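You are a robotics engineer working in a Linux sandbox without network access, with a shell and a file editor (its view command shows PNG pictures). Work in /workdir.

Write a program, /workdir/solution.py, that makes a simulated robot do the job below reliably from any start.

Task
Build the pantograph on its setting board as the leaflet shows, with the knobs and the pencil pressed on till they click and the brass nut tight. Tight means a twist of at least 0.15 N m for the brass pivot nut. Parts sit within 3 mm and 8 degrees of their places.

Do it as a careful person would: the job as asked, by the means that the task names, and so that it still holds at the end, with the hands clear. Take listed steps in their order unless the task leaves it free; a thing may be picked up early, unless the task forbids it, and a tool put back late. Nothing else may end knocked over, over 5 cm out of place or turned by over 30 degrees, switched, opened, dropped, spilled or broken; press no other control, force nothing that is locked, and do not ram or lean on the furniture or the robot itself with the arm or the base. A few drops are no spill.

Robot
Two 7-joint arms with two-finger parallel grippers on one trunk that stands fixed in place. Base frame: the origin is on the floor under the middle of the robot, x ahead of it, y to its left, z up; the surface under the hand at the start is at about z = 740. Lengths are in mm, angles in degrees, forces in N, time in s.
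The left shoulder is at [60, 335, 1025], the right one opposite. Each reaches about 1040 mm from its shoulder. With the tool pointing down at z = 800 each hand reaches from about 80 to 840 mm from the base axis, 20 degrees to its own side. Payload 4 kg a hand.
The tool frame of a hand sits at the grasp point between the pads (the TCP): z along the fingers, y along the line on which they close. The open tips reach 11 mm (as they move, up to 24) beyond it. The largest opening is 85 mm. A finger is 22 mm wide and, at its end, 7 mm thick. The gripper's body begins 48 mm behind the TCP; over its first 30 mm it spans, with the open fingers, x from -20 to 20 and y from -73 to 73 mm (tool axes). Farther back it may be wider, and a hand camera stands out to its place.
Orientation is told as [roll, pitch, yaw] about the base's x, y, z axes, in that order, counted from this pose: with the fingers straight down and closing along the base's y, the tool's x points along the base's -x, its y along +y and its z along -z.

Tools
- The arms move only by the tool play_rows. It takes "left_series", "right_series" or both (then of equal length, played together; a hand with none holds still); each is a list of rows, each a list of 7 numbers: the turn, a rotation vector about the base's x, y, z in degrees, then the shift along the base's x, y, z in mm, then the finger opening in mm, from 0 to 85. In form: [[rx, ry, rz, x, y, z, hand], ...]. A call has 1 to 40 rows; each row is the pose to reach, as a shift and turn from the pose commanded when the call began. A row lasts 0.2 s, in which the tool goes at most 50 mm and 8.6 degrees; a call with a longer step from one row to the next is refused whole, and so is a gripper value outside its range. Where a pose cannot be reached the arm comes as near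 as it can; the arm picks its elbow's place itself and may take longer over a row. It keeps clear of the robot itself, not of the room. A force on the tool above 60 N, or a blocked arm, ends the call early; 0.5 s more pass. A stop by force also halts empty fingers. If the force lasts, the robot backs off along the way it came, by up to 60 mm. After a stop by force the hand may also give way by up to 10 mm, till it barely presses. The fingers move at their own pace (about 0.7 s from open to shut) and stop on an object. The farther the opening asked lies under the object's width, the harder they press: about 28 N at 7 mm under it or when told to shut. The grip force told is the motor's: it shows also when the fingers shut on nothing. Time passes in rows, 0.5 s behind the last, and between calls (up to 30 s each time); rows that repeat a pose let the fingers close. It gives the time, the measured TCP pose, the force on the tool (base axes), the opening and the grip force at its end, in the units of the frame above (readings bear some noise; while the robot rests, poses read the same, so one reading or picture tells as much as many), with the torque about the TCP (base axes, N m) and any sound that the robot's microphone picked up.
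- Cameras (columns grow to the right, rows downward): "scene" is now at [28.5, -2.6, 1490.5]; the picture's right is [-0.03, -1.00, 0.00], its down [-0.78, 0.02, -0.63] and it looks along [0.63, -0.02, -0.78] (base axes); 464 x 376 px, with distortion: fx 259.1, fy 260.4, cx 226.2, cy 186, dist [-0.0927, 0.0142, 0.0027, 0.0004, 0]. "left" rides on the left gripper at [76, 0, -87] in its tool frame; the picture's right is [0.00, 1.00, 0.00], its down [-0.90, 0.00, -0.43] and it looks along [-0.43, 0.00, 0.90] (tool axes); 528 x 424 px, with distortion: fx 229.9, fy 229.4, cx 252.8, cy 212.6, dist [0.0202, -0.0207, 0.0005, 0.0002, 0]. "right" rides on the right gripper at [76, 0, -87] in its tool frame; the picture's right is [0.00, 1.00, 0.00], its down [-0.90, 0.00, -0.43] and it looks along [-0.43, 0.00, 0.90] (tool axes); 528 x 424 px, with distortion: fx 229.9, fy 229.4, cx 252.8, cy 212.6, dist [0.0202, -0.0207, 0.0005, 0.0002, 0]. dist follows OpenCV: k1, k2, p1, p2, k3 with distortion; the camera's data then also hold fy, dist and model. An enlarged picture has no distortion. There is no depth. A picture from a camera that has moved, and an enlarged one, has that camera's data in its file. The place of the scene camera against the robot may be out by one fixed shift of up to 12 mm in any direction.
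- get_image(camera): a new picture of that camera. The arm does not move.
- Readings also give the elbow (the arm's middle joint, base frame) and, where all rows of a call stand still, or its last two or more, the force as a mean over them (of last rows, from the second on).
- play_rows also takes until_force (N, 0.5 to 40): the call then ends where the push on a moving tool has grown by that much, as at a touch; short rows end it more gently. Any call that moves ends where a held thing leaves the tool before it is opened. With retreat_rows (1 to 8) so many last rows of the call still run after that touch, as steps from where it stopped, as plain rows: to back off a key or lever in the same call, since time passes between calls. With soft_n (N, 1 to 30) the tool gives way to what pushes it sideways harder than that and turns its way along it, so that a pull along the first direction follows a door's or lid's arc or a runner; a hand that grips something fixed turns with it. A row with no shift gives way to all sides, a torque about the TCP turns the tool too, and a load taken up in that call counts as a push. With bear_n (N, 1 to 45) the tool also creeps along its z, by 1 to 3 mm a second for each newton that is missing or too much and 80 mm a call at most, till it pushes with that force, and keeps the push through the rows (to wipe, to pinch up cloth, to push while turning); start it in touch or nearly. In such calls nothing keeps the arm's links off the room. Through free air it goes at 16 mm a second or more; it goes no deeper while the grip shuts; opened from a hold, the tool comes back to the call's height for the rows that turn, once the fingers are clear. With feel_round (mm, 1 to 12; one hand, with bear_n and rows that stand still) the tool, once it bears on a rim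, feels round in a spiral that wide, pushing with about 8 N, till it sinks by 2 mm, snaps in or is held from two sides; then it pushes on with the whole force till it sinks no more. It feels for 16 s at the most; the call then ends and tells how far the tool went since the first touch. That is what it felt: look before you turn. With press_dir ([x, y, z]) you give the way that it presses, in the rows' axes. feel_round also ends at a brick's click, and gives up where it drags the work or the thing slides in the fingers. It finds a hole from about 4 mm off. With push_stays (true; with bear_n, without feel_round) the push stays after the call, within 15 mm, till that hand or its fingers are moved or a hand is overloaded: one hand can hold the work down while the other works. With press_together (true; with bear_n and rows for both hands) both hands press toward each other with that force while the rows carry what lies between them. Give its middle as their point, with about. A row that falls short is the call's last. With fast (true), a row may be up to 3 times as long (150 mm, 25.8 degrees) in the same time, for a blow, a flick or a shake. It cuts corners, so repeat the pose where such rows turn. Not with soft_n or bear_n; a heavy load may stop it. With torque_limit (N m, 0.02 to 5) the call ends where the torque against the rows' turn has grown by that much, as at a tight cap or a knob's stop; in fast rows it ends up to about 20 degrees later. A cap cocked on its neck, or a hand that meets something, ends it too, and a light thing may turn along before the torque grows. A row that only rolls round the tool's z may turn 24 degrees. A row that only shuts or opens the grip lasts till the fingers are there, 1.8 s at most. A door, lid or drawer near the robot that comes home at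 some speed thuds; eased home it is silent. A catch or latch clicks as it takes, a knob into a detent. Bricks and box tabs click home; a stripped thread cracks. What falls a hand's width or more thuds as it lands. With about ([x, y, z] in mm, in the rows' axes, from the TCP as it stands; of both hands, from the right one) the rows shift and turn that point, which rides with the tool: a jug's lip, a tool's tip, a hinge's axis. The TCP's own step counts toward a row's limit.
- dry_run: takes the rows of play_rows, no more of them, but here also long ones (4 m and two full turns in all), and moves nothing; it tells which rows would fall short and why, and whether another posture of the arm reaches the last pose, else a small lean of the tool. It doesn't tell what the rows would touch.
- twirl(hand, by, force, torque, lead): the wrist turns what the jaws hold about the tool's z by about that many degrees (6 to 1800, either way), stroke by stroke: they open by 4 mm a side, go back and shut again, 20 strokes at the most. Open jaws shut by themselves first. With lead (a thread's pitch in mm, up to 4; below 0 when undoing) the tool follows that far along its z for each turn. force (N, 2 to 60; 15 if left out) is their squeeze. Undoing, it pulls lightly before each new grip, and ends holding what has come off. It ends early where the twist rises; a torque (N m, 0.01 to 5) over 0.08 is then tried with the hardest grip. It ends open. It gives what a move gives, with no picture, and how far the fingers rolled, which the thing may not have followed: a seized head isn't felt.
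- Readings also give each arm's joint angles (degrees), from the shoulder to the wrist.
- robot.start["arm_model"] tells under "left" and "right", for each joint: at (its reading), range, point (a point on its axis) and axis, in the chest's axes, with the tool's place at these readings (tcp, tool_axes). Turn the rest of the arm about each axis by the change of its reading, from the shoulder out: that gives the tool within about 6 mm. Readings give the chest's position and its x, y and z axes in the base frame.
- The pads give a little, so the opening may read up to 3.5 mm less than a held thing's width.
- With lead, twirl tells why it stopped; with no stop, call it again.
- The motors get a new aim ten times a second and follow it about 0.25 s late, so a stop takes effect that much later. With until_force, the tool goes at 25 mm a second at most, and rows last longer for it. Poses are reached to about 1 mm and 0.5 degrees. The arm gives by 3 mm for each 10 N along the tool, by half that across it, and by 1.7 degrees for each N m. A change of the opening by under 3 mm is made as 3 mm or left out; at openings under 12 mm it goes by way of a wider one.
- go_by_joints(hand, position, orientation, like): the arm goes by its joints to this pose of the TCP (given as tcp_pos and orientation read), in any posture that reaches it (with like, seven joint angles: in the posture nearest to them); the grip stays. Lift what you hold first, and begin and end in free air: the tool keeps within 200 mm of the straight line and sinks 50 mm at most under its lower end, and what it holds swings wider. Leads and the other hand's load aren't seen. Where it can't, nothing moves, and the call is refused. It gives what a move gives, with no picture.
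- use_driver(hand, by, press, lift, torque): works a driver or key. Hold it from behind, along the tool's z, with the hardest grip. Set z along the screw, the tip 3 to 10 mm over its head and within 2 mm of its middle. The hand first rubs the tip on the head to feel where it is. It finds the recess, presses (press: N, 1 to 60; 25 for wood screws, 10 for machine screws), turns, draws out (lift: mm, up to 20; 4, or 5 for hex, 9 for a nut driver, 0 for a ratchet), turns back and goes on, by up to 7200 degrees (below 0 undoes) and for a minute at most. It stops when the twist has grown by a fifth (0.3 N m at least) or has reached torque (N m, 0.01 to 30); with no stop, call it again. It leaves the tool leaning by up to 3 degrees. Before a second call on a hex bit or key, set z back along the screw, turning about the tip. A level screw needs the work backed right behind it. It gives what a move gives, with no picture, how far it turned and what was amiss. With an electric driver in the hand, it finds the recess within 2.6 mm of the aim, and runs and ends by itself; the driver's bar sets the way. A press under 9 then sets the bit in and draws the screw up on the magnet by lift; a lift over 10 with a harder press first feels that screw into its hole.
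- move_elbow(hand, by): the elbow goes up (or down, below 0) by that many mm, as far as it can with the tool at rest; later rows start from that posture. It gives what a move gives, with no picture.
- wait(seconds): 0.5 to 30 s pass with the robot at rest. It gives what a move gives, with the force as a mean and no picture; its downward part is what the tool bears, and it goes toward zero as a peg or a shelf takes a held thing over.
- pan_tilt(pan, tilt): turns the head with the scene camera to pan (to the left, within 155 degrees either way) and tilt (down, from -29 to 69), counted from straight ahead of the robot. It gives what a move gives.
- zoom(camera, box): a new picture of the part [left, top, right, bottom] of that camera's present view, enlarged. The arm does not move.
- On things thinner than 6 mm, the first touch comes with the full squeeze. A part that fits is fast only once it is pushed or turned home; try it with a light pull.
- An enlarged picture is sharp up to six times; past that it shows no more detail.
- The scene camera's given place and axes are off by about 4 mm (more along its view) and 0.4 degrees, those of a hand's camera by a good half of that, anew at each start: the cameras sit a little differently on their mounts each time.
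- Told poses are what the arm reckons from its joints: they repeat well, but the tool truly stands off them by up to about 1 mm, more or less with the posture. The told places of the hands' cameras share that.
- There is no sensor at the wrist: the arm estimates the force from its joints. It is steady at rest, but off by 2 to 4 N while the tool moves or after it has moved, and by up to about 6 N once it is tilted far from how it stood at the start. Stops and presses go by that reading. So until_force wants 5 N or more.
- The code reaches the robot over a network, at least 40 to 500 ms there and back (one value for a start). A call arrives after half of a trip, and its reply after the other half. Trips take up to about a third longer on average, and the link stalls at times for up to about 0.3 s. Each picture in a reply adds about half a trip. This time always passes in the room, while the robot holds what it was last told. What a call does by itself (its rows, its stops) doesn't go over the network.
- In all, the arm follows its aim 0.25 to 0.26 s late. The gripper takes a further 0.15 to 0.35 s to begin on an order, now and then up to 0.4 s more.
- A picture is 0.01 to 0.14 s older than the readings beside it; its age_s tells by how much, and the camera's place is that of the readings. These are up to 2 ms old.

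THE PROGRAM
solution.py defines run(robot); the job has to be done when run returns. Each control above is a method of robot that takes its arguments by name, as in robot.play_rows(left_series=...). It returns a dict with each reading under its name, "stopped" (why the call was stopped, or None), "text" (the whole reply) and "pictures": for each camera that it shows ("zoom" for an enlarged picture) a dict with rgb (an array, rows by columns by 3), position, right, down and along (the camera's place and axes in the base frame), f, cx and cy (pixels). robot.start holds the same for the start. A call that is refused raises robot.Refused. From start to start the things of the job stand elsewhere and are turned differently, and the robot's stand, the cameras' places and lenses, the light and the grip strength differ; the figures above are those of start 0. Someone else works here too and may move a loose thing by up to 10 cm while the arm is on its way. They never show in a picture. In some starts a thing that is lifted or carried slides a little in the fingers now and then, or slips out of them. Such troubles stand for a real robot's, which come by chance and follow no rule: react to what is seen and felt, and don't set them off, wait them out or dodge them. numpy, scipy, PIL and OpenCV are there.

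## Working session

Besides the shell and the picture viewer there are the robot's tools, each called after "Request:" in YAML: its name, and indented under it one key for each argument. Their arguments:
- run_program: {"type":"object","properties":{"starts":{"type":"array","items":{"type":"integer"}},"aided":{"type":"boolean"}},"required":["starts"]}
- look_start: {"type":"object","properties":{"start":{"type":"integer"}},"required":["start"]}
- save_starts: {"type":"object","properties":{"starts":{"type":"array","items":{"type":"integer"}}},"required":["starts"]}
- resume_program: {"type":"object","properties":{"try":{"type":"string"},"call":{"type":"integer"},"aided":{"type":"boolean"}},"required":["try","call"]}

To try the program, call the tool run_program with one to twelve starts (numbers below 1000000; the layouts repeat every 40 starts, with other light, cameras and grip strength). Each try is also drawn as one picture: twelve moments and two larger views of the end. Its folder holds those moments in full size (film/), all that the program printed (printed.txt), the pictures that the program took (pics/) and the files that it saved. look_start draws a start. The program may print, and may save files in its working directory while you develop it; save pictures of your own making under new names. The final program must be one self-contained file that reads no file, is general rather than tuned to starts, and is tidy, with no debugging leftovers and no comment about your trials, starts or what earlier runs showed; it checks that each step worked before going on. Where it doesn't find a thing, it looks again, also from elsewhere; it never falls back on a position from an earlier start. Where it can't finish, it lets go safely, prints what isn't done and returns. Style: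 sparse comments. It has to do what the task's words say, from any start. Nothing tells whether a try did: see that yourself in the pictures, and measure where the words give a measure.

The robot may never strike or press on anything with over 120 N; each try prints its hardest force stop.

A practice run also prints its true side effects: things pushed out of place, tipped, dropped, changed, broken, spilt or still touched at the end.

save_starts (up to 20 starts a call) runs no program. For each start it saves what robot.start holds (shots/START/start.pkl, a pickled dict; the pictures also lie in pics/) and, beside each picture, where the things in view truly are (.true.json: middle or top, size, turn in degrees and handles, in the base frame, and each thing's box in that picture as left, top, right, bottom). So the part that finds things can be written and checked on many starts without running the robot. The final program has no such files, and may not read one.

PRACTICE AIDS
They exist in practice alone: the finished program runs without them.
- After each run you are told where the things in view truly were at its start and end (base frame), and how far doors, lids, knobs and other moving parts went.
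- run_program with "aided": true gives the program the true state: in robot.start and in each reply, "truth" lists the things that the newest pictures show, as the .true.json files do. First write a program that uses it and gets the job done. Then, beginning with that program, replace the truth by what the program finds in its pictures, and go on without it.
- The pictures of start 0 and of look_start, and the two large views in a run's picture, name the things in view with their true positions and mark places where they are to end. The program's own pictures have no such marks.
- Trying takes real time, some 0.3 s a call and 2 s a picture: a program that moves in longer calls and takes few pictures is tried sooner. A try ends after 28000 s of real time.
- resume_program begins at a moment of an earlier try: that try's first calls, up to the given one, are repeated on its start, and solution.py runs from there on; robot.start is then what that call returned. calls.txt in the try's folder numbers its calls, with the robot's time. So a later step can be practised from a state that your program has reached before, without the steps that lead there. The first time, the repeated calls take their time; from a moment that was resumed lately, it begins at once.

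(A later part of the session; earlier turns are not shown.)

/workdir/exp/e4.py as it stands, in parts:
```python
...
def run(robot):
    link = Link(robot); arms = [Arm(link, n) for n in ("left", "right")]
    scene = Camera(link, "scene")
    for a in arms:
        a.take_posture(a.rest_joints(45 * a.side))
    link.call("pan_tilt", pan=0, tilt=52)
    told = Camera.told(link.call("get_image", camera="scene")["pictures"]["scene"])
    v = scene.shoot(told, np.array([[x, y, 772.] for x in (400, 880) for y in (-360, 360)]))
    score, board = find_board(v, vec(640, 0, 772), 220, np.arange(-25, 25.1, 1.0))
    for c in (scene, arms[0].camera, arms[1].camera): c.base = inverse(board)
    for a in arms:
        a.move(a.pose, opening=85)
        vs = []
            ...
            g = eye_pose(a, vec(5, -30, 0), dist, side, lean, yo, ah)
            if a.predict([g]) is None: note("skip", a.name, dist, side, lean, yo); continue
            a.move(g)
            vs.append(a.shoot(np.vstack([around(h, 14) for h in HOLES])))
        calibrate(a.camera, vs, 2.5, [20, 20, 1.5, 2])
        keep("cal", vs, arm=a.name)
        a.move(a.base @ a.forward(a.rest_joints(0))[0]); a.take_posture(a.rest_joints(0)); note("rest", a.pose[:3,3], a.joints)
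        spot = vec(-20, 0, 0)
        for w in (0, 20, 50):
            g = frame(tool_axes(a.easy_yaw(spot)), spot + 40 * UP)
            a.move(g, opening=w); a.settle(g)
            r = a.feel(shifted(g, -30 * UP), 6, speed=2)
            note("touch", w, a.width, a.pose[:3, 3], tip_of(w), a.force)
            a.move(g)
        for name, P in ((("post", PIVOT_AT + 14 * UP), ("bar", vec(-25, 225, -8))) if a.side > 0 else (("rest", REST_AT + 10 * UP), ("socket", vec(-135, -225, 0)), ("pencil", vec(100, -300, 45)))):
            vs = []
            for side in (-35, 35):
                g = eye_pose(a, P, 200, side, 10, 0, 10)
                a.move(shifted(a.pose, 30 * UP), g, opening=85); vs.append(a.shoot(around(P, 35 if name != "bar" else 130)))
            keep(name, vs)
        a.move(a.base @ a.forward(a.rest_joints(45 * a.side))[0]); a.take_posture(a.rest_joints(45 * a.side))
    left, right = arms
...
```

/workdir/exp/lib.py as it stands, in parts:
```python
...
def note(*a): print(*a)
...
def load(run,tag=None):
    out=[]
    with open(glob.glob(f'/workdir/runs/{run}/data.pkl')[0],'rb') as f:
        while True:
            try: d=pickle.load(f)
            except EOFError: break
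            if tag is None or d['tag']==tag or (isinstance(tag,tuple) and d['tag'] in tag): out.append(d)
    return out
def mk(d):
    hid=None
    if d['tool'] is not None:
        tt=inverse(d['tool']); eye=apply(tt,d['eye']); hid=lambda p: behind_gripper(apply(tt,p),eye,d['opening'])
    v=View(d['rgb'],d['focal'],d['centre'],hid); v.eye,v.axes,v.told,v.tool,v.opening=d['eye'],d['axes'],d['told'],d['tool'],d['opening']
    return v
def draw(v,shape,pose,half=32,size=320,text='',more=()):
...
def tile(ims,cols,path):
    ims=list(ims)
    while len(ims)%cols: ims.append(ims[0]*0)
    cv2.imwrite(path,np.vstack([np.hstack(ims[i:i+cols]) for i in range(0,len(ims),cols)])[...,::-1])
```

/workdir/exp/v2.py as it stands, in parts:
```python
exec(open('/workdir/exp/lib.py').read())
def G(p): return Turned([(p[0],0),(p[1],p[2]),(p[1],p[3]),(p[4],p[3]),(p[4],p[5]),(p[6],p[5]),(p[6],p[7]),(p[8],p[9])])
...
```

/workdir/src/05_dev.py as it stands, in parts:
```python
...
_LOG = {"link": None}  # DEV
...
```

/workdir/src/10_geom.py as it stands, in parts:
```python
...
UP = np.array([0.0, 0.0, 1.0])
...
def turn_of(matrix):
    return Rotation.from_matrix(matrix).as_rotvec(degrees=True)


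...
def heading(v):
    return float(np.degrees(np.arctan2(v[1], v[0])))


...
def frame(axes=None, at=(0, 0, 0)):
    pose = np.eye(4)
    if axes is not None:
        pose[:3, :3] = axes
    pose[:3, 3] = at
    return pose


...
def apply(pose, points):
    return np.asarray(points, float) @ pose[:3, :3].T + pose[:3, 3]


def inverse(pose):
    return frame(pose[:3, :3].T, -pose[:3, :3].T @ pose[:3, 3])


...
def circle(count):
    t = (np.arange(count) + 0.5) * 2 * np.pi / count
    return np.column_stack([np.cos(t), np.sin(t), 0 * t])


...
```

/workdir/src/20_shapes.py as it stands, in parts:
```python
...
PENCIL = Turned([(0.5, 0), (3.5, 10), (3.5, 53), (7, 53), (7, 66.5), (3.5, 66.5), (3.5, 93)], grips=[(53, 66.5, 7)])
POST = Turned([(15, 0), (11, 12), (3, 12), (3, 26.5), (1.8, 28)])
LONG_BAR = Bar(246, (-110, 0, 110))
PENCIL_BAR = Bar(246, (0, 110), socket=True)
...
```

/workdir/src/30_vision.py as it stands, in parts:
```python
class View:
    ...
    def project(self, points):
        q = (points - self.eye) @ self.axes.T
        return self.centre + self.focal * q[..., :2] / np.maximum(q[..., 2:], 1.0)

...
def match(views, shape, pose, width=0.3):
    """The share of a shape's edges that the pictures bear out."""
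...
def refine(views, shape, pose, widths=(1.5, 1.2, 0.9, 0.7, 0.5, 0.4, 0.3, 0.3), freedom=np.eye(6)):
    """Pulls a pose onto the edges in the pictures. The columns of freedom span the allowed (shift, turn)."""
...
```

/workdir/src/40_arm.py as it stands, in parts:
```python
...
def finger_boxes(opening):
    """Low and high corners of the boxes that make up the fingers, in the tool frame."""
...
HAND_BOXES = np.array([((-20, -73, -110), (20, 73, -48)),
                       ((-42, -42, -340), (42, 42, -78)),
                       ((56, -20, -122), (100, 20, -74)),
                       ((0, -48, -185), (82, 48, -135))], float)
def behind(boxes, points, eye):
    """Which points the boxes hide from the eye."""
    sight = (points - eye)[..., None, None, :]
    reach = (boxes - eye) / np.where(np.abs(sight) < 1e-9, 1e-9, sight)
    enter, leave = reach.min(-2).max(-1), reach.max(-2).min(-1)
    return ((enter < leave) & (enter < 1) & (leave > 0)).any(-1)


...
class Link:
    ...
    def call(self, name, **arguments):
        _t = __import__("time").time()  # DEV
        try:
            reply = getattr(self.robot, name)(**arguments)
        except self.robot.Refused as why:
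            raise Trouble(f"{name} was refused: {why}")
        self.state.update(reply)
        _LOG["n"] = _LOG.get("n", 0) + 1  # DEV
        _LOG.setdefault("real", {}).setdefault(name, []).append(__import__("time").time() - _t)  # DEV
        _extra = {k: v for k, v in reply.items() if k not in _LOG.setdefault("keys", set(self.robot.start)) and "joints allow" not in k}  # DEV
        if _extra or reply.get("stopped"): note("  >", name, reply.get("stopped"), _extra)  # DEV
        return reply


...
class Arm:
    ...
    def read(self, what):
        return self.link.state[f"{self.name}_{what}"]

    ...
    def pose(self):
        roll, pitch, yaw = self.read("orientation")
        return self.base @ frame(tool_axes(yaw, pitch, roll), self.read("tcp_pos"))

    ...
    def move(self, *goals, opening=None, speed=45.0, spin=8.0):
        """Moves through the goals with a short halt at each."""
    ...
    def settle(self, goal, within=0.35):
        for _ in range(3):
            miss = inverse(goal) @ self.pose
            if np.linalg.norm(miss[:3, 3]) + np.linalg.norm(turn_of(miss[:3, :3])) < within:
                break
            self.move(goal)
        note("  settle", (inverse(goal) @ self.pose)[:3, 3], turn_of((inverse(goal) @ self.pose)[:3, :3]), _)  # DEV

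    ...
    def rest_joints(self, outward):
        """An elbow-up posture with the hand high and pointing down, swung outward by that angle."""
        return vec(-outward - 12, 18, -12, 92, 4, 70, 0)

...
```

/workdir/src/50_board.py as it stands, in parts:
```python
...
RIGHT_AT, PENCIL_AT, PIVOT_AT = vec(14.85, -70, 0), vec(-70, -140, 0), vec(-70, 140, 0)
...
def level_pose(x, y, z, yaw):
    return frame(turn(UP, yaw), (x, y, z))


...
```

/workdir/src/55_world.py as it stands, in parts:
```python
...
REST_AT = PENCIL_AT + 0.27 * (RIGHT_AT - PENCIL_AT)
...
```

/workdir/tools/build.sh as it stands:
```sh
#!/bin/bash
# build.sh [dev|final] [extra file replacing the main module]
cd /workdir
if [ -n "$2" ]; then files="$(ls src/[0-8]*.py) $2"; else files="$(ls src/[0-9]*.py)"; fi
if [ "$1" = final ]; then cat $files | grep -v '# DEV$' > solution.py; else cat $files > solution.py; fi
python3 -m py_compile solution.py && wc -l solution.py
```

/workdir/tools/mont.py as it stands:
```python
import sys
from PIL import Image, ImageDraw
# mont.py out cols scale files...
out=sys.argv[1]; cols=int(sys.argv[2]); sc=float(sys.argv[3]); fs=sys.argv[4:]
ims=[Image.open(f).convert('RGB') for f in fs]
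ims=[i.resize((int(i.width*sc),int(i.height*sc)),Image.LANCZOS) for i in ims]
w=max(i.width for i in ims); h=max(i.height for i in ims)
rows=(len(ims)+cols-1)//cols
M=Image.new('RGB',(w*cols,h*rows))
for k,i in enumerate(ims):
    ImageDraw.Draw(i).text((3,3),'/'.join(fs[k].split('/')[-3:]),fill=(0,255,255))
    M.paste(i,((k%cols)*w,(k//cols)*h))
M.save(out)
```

```bash
cd /workdir; cat runs/008_start0/log.txt; tail -8 runs/008_start0/calls.txt
```

```text
  17.2 #4   > get_image None {'taken': ''}
  17.2 #5   > zoom None {'1.95 times; it has an f, cx and cy of its own': ''}
  19.2 #6   > play_rows None {'left_mean force': [0.38, 0.93, 0.8], 'right_mean force': [0.18, -0.67, -0.86]}
  23.4 #8   > zoom None {'2.42 times; it has an f, cx and cy of its own': ''}
  25.8 #10   > zoom None {'2.63 times; it has an f, cx and cy of its own': ''}
  29.5 #12   > zoom None {'1.81 times; it has an f, cx and cy of its own': ''}
  35.3 #14   > zoom None {'2.02 times; it has an f, cx and cy of its own': ''}
  39.0 #16   > zoom None {'2.53 times; it has an f, cx and cy of its own': ''}
  39.0 #16 cal left 20 [ 1.51  0.33 -2.93 -0.08  0.05  0.02  2.33  6.34 -0.57  0.01] [644.67 -60.34 772.57] 0.16
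  44.1 #18 rest [-161.96  412.8   238.03] [-12.   18.  -11.9  92.1   3.9  70.    0.3]
  50.7 #22   settle [-0.01  0.24 -0.43] [-0.3  -0.    0.18] 2
  53.8 #23   > play_rows stopped in row 12 (left hand): the force on the tool changed by as much as was asked; the commanded pose now lies on the row's line, as far along as the tool got {'stopped in row 12 (left hand)': "the force on the tool changed by as much as was asked; the commanded pose now lies on the row's line, as far along as the tool got"}
  53.8 #23 touch 0 0.0 [-19.97  -0.17  23.33] 24.34 [0.2 0.8 1.9]
  59.5 #28   settle [-0.71 -0.07 -0.13] [-0.    0.1   0.28] 2
  62.6 #29   > play_rows stopped in row 12 (left hand): the force on the tool changed by as much as was asked; the commanded pose now lies on the row's line, as far along as the tool got {'stopped in row 12 (left hand)': "the force on the tool changed by as much as was asked; the commanded pose now lies on the row's line, as far along as the tool got"}
  62.6 #29 touch 20 20.0 [-20.27   0.23  23.63] 24.32 [-0.6  0.9  1.8]
  68.2 #34   settle [ 0.35  0.04 -0.53] [-0.    0.1   0.28] 2
  71.8 #35   > play_rows stopped in row 14 (left hand): the force on the tool changed by as much as was asked; the commanded pose now lies on the row's line, as far along as the tool got {'stopped in row 14 (left hand)': "the force on the tool changed by as much as was asked; the commanded pose now lies on the row's line, as far along as the tool got"}
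  71.8 #35 touch 50 49.9 [-19.97  -0.07  20.53] 20.9 [-1.9  2.3  1.8]
  75.3 #37   > play_rows None {'left hand out of reach, approached as far as the arm can': 'row 6 (row 6: the arm would meet the other arm; short by 6.0 mm and 1.0 degrees)'}
30 63.7 s play_rows
31 64.8 s play_rows
32 66.0 s play_rows
33 67.1 s play_rows
34 68.2 s play_rows
35 71.8 s play_rows
36 73.0 s play_rows
37 75.3 s play_rows
```

```bash
cd /workdir; python3 - <<'E'
import re
s=open('exp/e4.py').read()
s=s.replace('rest_joints(45 * a.side)','rest_joints(45)')
s=s.replace('''            a.move(g, opening=w); a.settle(g)
''','''            a.move(g, opening=w)
            for k in range(4):
                note(" miss", (a.pose - g)[:3, 3], turn_of(a.pose[:3,:3] @ g[:3,:3].T)); a.move(g)
''').replace('for w in (0, 20, 50):','for w in (0, 30):')
open('exp/e4.py','w').write(s)
s=open('src/40_arm.py').read()
s=s.replace('''        _extra = {k: v for k, v in reply.items() if k not in _LOG.setdefault("keys", set(self.robot.start)) and "joints allow" not in k}  # DEV
        if _extra or reply.get("stopped"): note("  >", name, reply.get("stopped"), _extra)  # DEV
''','''        _extra = {k: v for k, v in reply.items() if k not in _LOG.setdefault("keys", set(self.robot.start)) and not any(w in k for w in ("joints allow", "taken", "times; it", "mean force", "stopped in row"))}  # DEV
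        if _extra or reply.get("stopped"): note("  >", name, (reply.get("stopped") or "").split("; the commanded")[0].replace("the force on the tool changed by as much as was asked", "touch"), _extra or "")  # DEV
''')
open('src/40_arm.py','w').write(s)
E
tools/build.sh dev exp/e4.py
```

```text
888 solution.py
```

Request:
run_program:
  starts: [0]

```text
start 0: the program ran to its end; ended at 197 s after 102 calls; force stops 0; side effects: none; picture: runs/009_start0/film.png
truly, at the start (base frame, mm): white glide middle [704.0, 358.0, 776.0], turned -150.0 degrees; white glide middle [773.0, 310.0, 776.0], turned -28.0 degrees; red tracer middle [532.0, 371.0, 764.0], turned 73.0 degrees; white glide middle [488.0, 371.0, 764.0], turned -18.0 degrees; plain long bar middle [620.0, 165.0, 764.0], turned -180.0 degrees; short bar middle [620.0, 230.0, 764.0], turned -180.0 degrees; pencil bar middle [620.0, -285.0, 770.0], turned -180.0 degrees; short bar middle [620.0, -350.0, 764.0], turned -180.0 degrees; pivot knob middle [453.0, -373.0, 747.0], turned 131.0 degrees; pivot knob middle [538.0, -459.0, 759.0], turned -115.0 degrees; pivot knob middle [521.0, -354.0, 759.0], turned 135.0 degrees; brass pivot nut middle [495.0, -169.0, 759.0], turned 80.0 degrees; collared pencil middle [745.0, -360.0, 801.0], turned -90.0 degrees; pantograph parts board middle [620.0, -60.0, 774.0], turned -90.0 degrees; setting board middle [645.0, -60.0, 776.0], turned -90.0 degrees
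truly, at the end (base frame, mm): white glide middle [704.0, 358.0, 776.0], turned -150.0 degrees; white glide middle [773.0, 310.0, 776.0], turned -28.0 degrees; red tracer middle [532.0, 371.0, 764.0], turned 73.0 degrees; white glide middle [488.0, 371.0, 764.0], turned -18.0 degrees; plain long bar middle [620.0, 165.0, 764.0], turned -180.0 degrees; short bar middle [620.0, 230.0, 764.0], turned -180.0 degrees; pencil bar middle [620.0, -285.0, 770.0], turned -180.0 degrees; short bar middle [620.0, -350.0, 764.0], turned -180.0 degrees; pivot knob middle [453.0, -373.0, 747.0], turned 131.0 degrees; pivot knob middle [538.0, -459.0, 759.0], turned -115.0 degrees; pivot knob middle [521.0, -354.0, 759.0], turned 135.0 degrees; brass pivot nut middle [495.0, -169.0, 759.0], turned 80.0 degrees; collared pencil middle [745.0, -360.0, 801.0], turned -90.0 degrees; setting board middle [645.0, -60.0, 776.0], turned -90.0 degrees; pantograph parts board middle [620.0, -60.0, 774.0], turned -90.0 degrees; pantograph leaflet middle [917.0, -63.0, 873.0], turned -91.0 degrees
```

```bash
cd /workdir; cat runs/009_start0/log.txt; python3 - <<'E'
s=open('exp/lib.py').read()
s=s.replace("tt=inverse(d['tool']); eye=apply(tt,d['eye']); hid=lambda p: behind_gripper(apply(tt,p),eye,d['opening'])",
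"tt=inverse(d['tool']); eye=apply(tt,d['eye']); bx=np.vstack([finger_boxes(max(d['opening'],0.)),HAND_BOXES[:1]])+np.array([[-0.6],[0.6]]); hid=lambda p: behind(bx,apply(tt,p),eye)")
open('exp/lib.py','w').write(s)
E
cat > exp/v4.py <<'E'
exec(open('/workdir/exp/lib.py').read())
ims=[]
for d in load('009_start0','hand'):
    for vd in d['views']:
        v=mk(vd); im=np.clip(255*(v.rgb/255.)**0.5,0,255).astype(np.uint8).copy()
        for bx,col in ((finger_boxes(d['width']),(0,255,0)),(HAND_BOXES,(255,0,0))):
            for lo,hi in bx:
                C=np.array(list(itertools.product(*zip(lo,hi))))
                P=v.project(apply(d['other'],C))
                for i in range(8):
                    for k in (1,2,4):
                        if not i&k: cv2.line(im,tuple(P[i].round().astype(int).tolist()),tuple(P[i|k].round().astype(int).tolist()),col,1)
        ims.append(im)
tile(ims,4,'view/a.png')
E
python3 exp/v4.py
```

```text
  39.1 #16 cal left 20 [ 1.42  0.36 -3.1  -0.06  0.05 -0.04  1.17  6.39 -0.76 -0.05] [644.84 -60.39 772.76] 0.16
  44.1 #18 rest [-161.28  412.83  238.64] [-12.2  18.  -12.4  91.9   4.2  70.1  -0.3]
  47.4 #19  miss [-0.44  0.01 -0.66] [-0.08  0.21 -0.08]
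  48.5 #20  miss [ 0.06 -0.09  0.44] [-0.15  0.14 -0.08]
  49.6 #21  miss [-0.24  0.21  0.04] [-0.13 -0.29 -0.08]
  50.8 #22  miss [-0.34  0.11 -0.26] [ 0.35  0.22 -0.08]
  55.2 #24   > play_rows stopped in row 13 (left hand): touch 
  55.2 #24 touch 0 0.0 [-19.74  -0.39  23.24] 24.34 [-0.1  1.1  1.8]
  57.5 #26  miss [ 0.66  0.01 -1.36] [0.14 0.15 0.02]
  58.7 #27  miss [-0.24 -0.09  1.24] [0.14 0.   0.02]
  59.8 #28  miss [-0.54  0.01  0.24] [-0.36  0.06  0.02]
  61.0 #29  miss [ 0.36 -0.09 -1.26] [0.14 0.15 0.02]
  65.3 #31   > play_rows stopped in row 12 (left hand): touch 
  65.3 #31 touch 30 29.9 [-20.04   0.31  22.84] 23.65 [1.2 2.3 2.1]
 105.3 #53 cal right 22 [ 0.9  -0.4  -3.72 -0.19  0.29  0.09  0.92  6.59 -0.12 -0.13] [645.1  -60.59 772.12] 0.2
 121.9 #55 rest [-162.25 -290.84  239.08] [-10.4  17.9 -10.1  91.9   3.6  70.1   0.2]
 124.8 #56  miss [ 0.31  0.74 -0.22] [0.19 0.25 0.17]
 126.0 #57  miss [-0.1  -0.86  0.18] [ 0.25 -0.19  0.07]
 127.1 #58  miss [ 0.11  0.54 -0.12] [-0.33 -0.22  0.07]
 128.2 #59  miss [-0.2   0.04  0.18] [0.19 0.25 0.07]
 132.4 #61   > play_rows stopped in row 12 (right hand): touch 
 132.4 #61 touch 0 0.0 [-20.6   -0.46  23.98] 24.34 [-1.2 -0.9  1.9]
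 135.2 #63  miss [ 0.1  -0.16 -0.02] [-0.22 -0.03  0.17]
 136.3 #64  miss [ 0.1  -0.06  0.08] [-0.22 -0.03  0.17]
 137.5 #65  miss [0.11 0.74 0.18] [ 0.36 -0.    0.17]
 138.6 #66  miss [ 0.2  -0.16  0.08] [-0.22 -0.03 -0.23]
 142.8 #68   > play_rows stopped in row 11 (right hand): touch 
 142.8 #68 touch 30 29.9 [-19.8    0.14  23.58] 23.65 [-0.6 -1.   1.4]
 176.5 #85 [-47.6  60.7 -67.5  98.   11.7  46.8  80.4]
```

View /workdir/view/a.png

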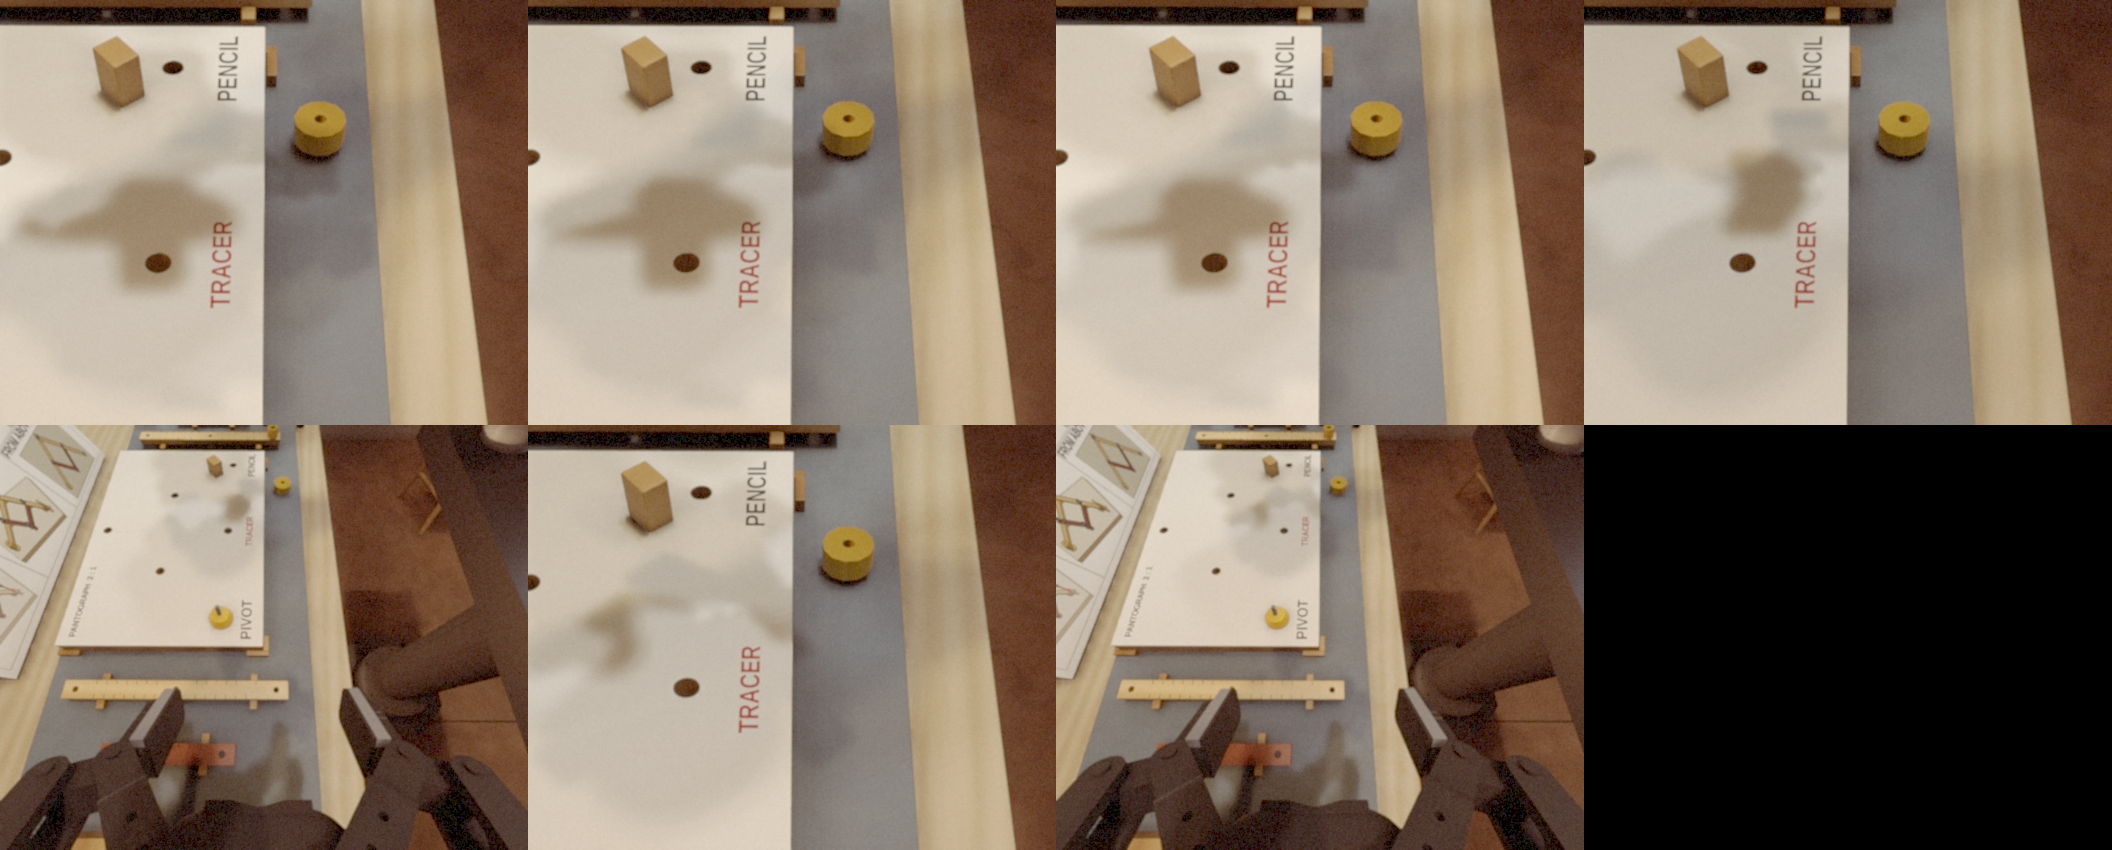

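```bash
cd /workdir; cat > exp/v5.py <<'E'
exec(open('/workdir/exp/lib.py').read())
ims=[]
R='009_start0'
def big(v,shape,pose,half):
    return draw(v,shape,pose,half,420)
for tag,shape,pose,half in (('post',POST,frame(at=PIVOT_AT+14*UP),24),('socket',PENCIL_BAR,frame(at=(-25,-225,-8)),None),('pencil',PENCIL,frame(at=(100,-300,-17+46.5)),45),('bar',LONG_BAR,frame(at=(-25,225,-8)),130)):
    vs=[mk(x) for x in load(R,tag)[0]['views']]
    p=refine(vs,shape,pose); print(tag,p[:3,3],turn_of(p[:3,:3]),match(vs,shape,p))
    for v in vs:
        if half: ims.append(big(v,shape,p,half))
        else: ims.append(draw(v,None,frame(at=(-135,-225,0)),24,420,more=[(shape,p)]))
tile(ims,4,'view/a.png')
vs=[mk(x) for x in load(R,'rest')[0]['views']]
ims=[]
for v in vs:
    im=v.rgb.copy()
    for z,col in ((0,(0,255,0)),(20,(255,0,0))):
        P=apply(level_pose(*REST_AT,heading(RIGHT_AT-PENCIL_AT)),[(x,y,z) for x in (-9,9) for y in (-9,9)])
        for u in v.project(P): cv2.circle(im,tuple(u.round().astype(int).tolist()),2,col,-1)
    ims.append(im)
tile(ims,2,'view/b.png')
E
python3 exp/v5.py; python3 tools/mont.py view/c.png 1 1 view/a.png view/b.png
```

```text
post [-69.99 140.38  14.13] [-0.15 -0.13 -0.  ] 0.7181310501718206
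socket [ -25.15 -225.53   -8.22] [ 0.06  0.19 -0.05] 0.8908283465542488
pencil [  99.62 -301.06   30.36] [ 0.33 -0.    0.  ] 0.4380242343158502
bar [-24.6  225.68  -7.78] [-0.49 -0.02 -0.  ] 0.738454735815895
```

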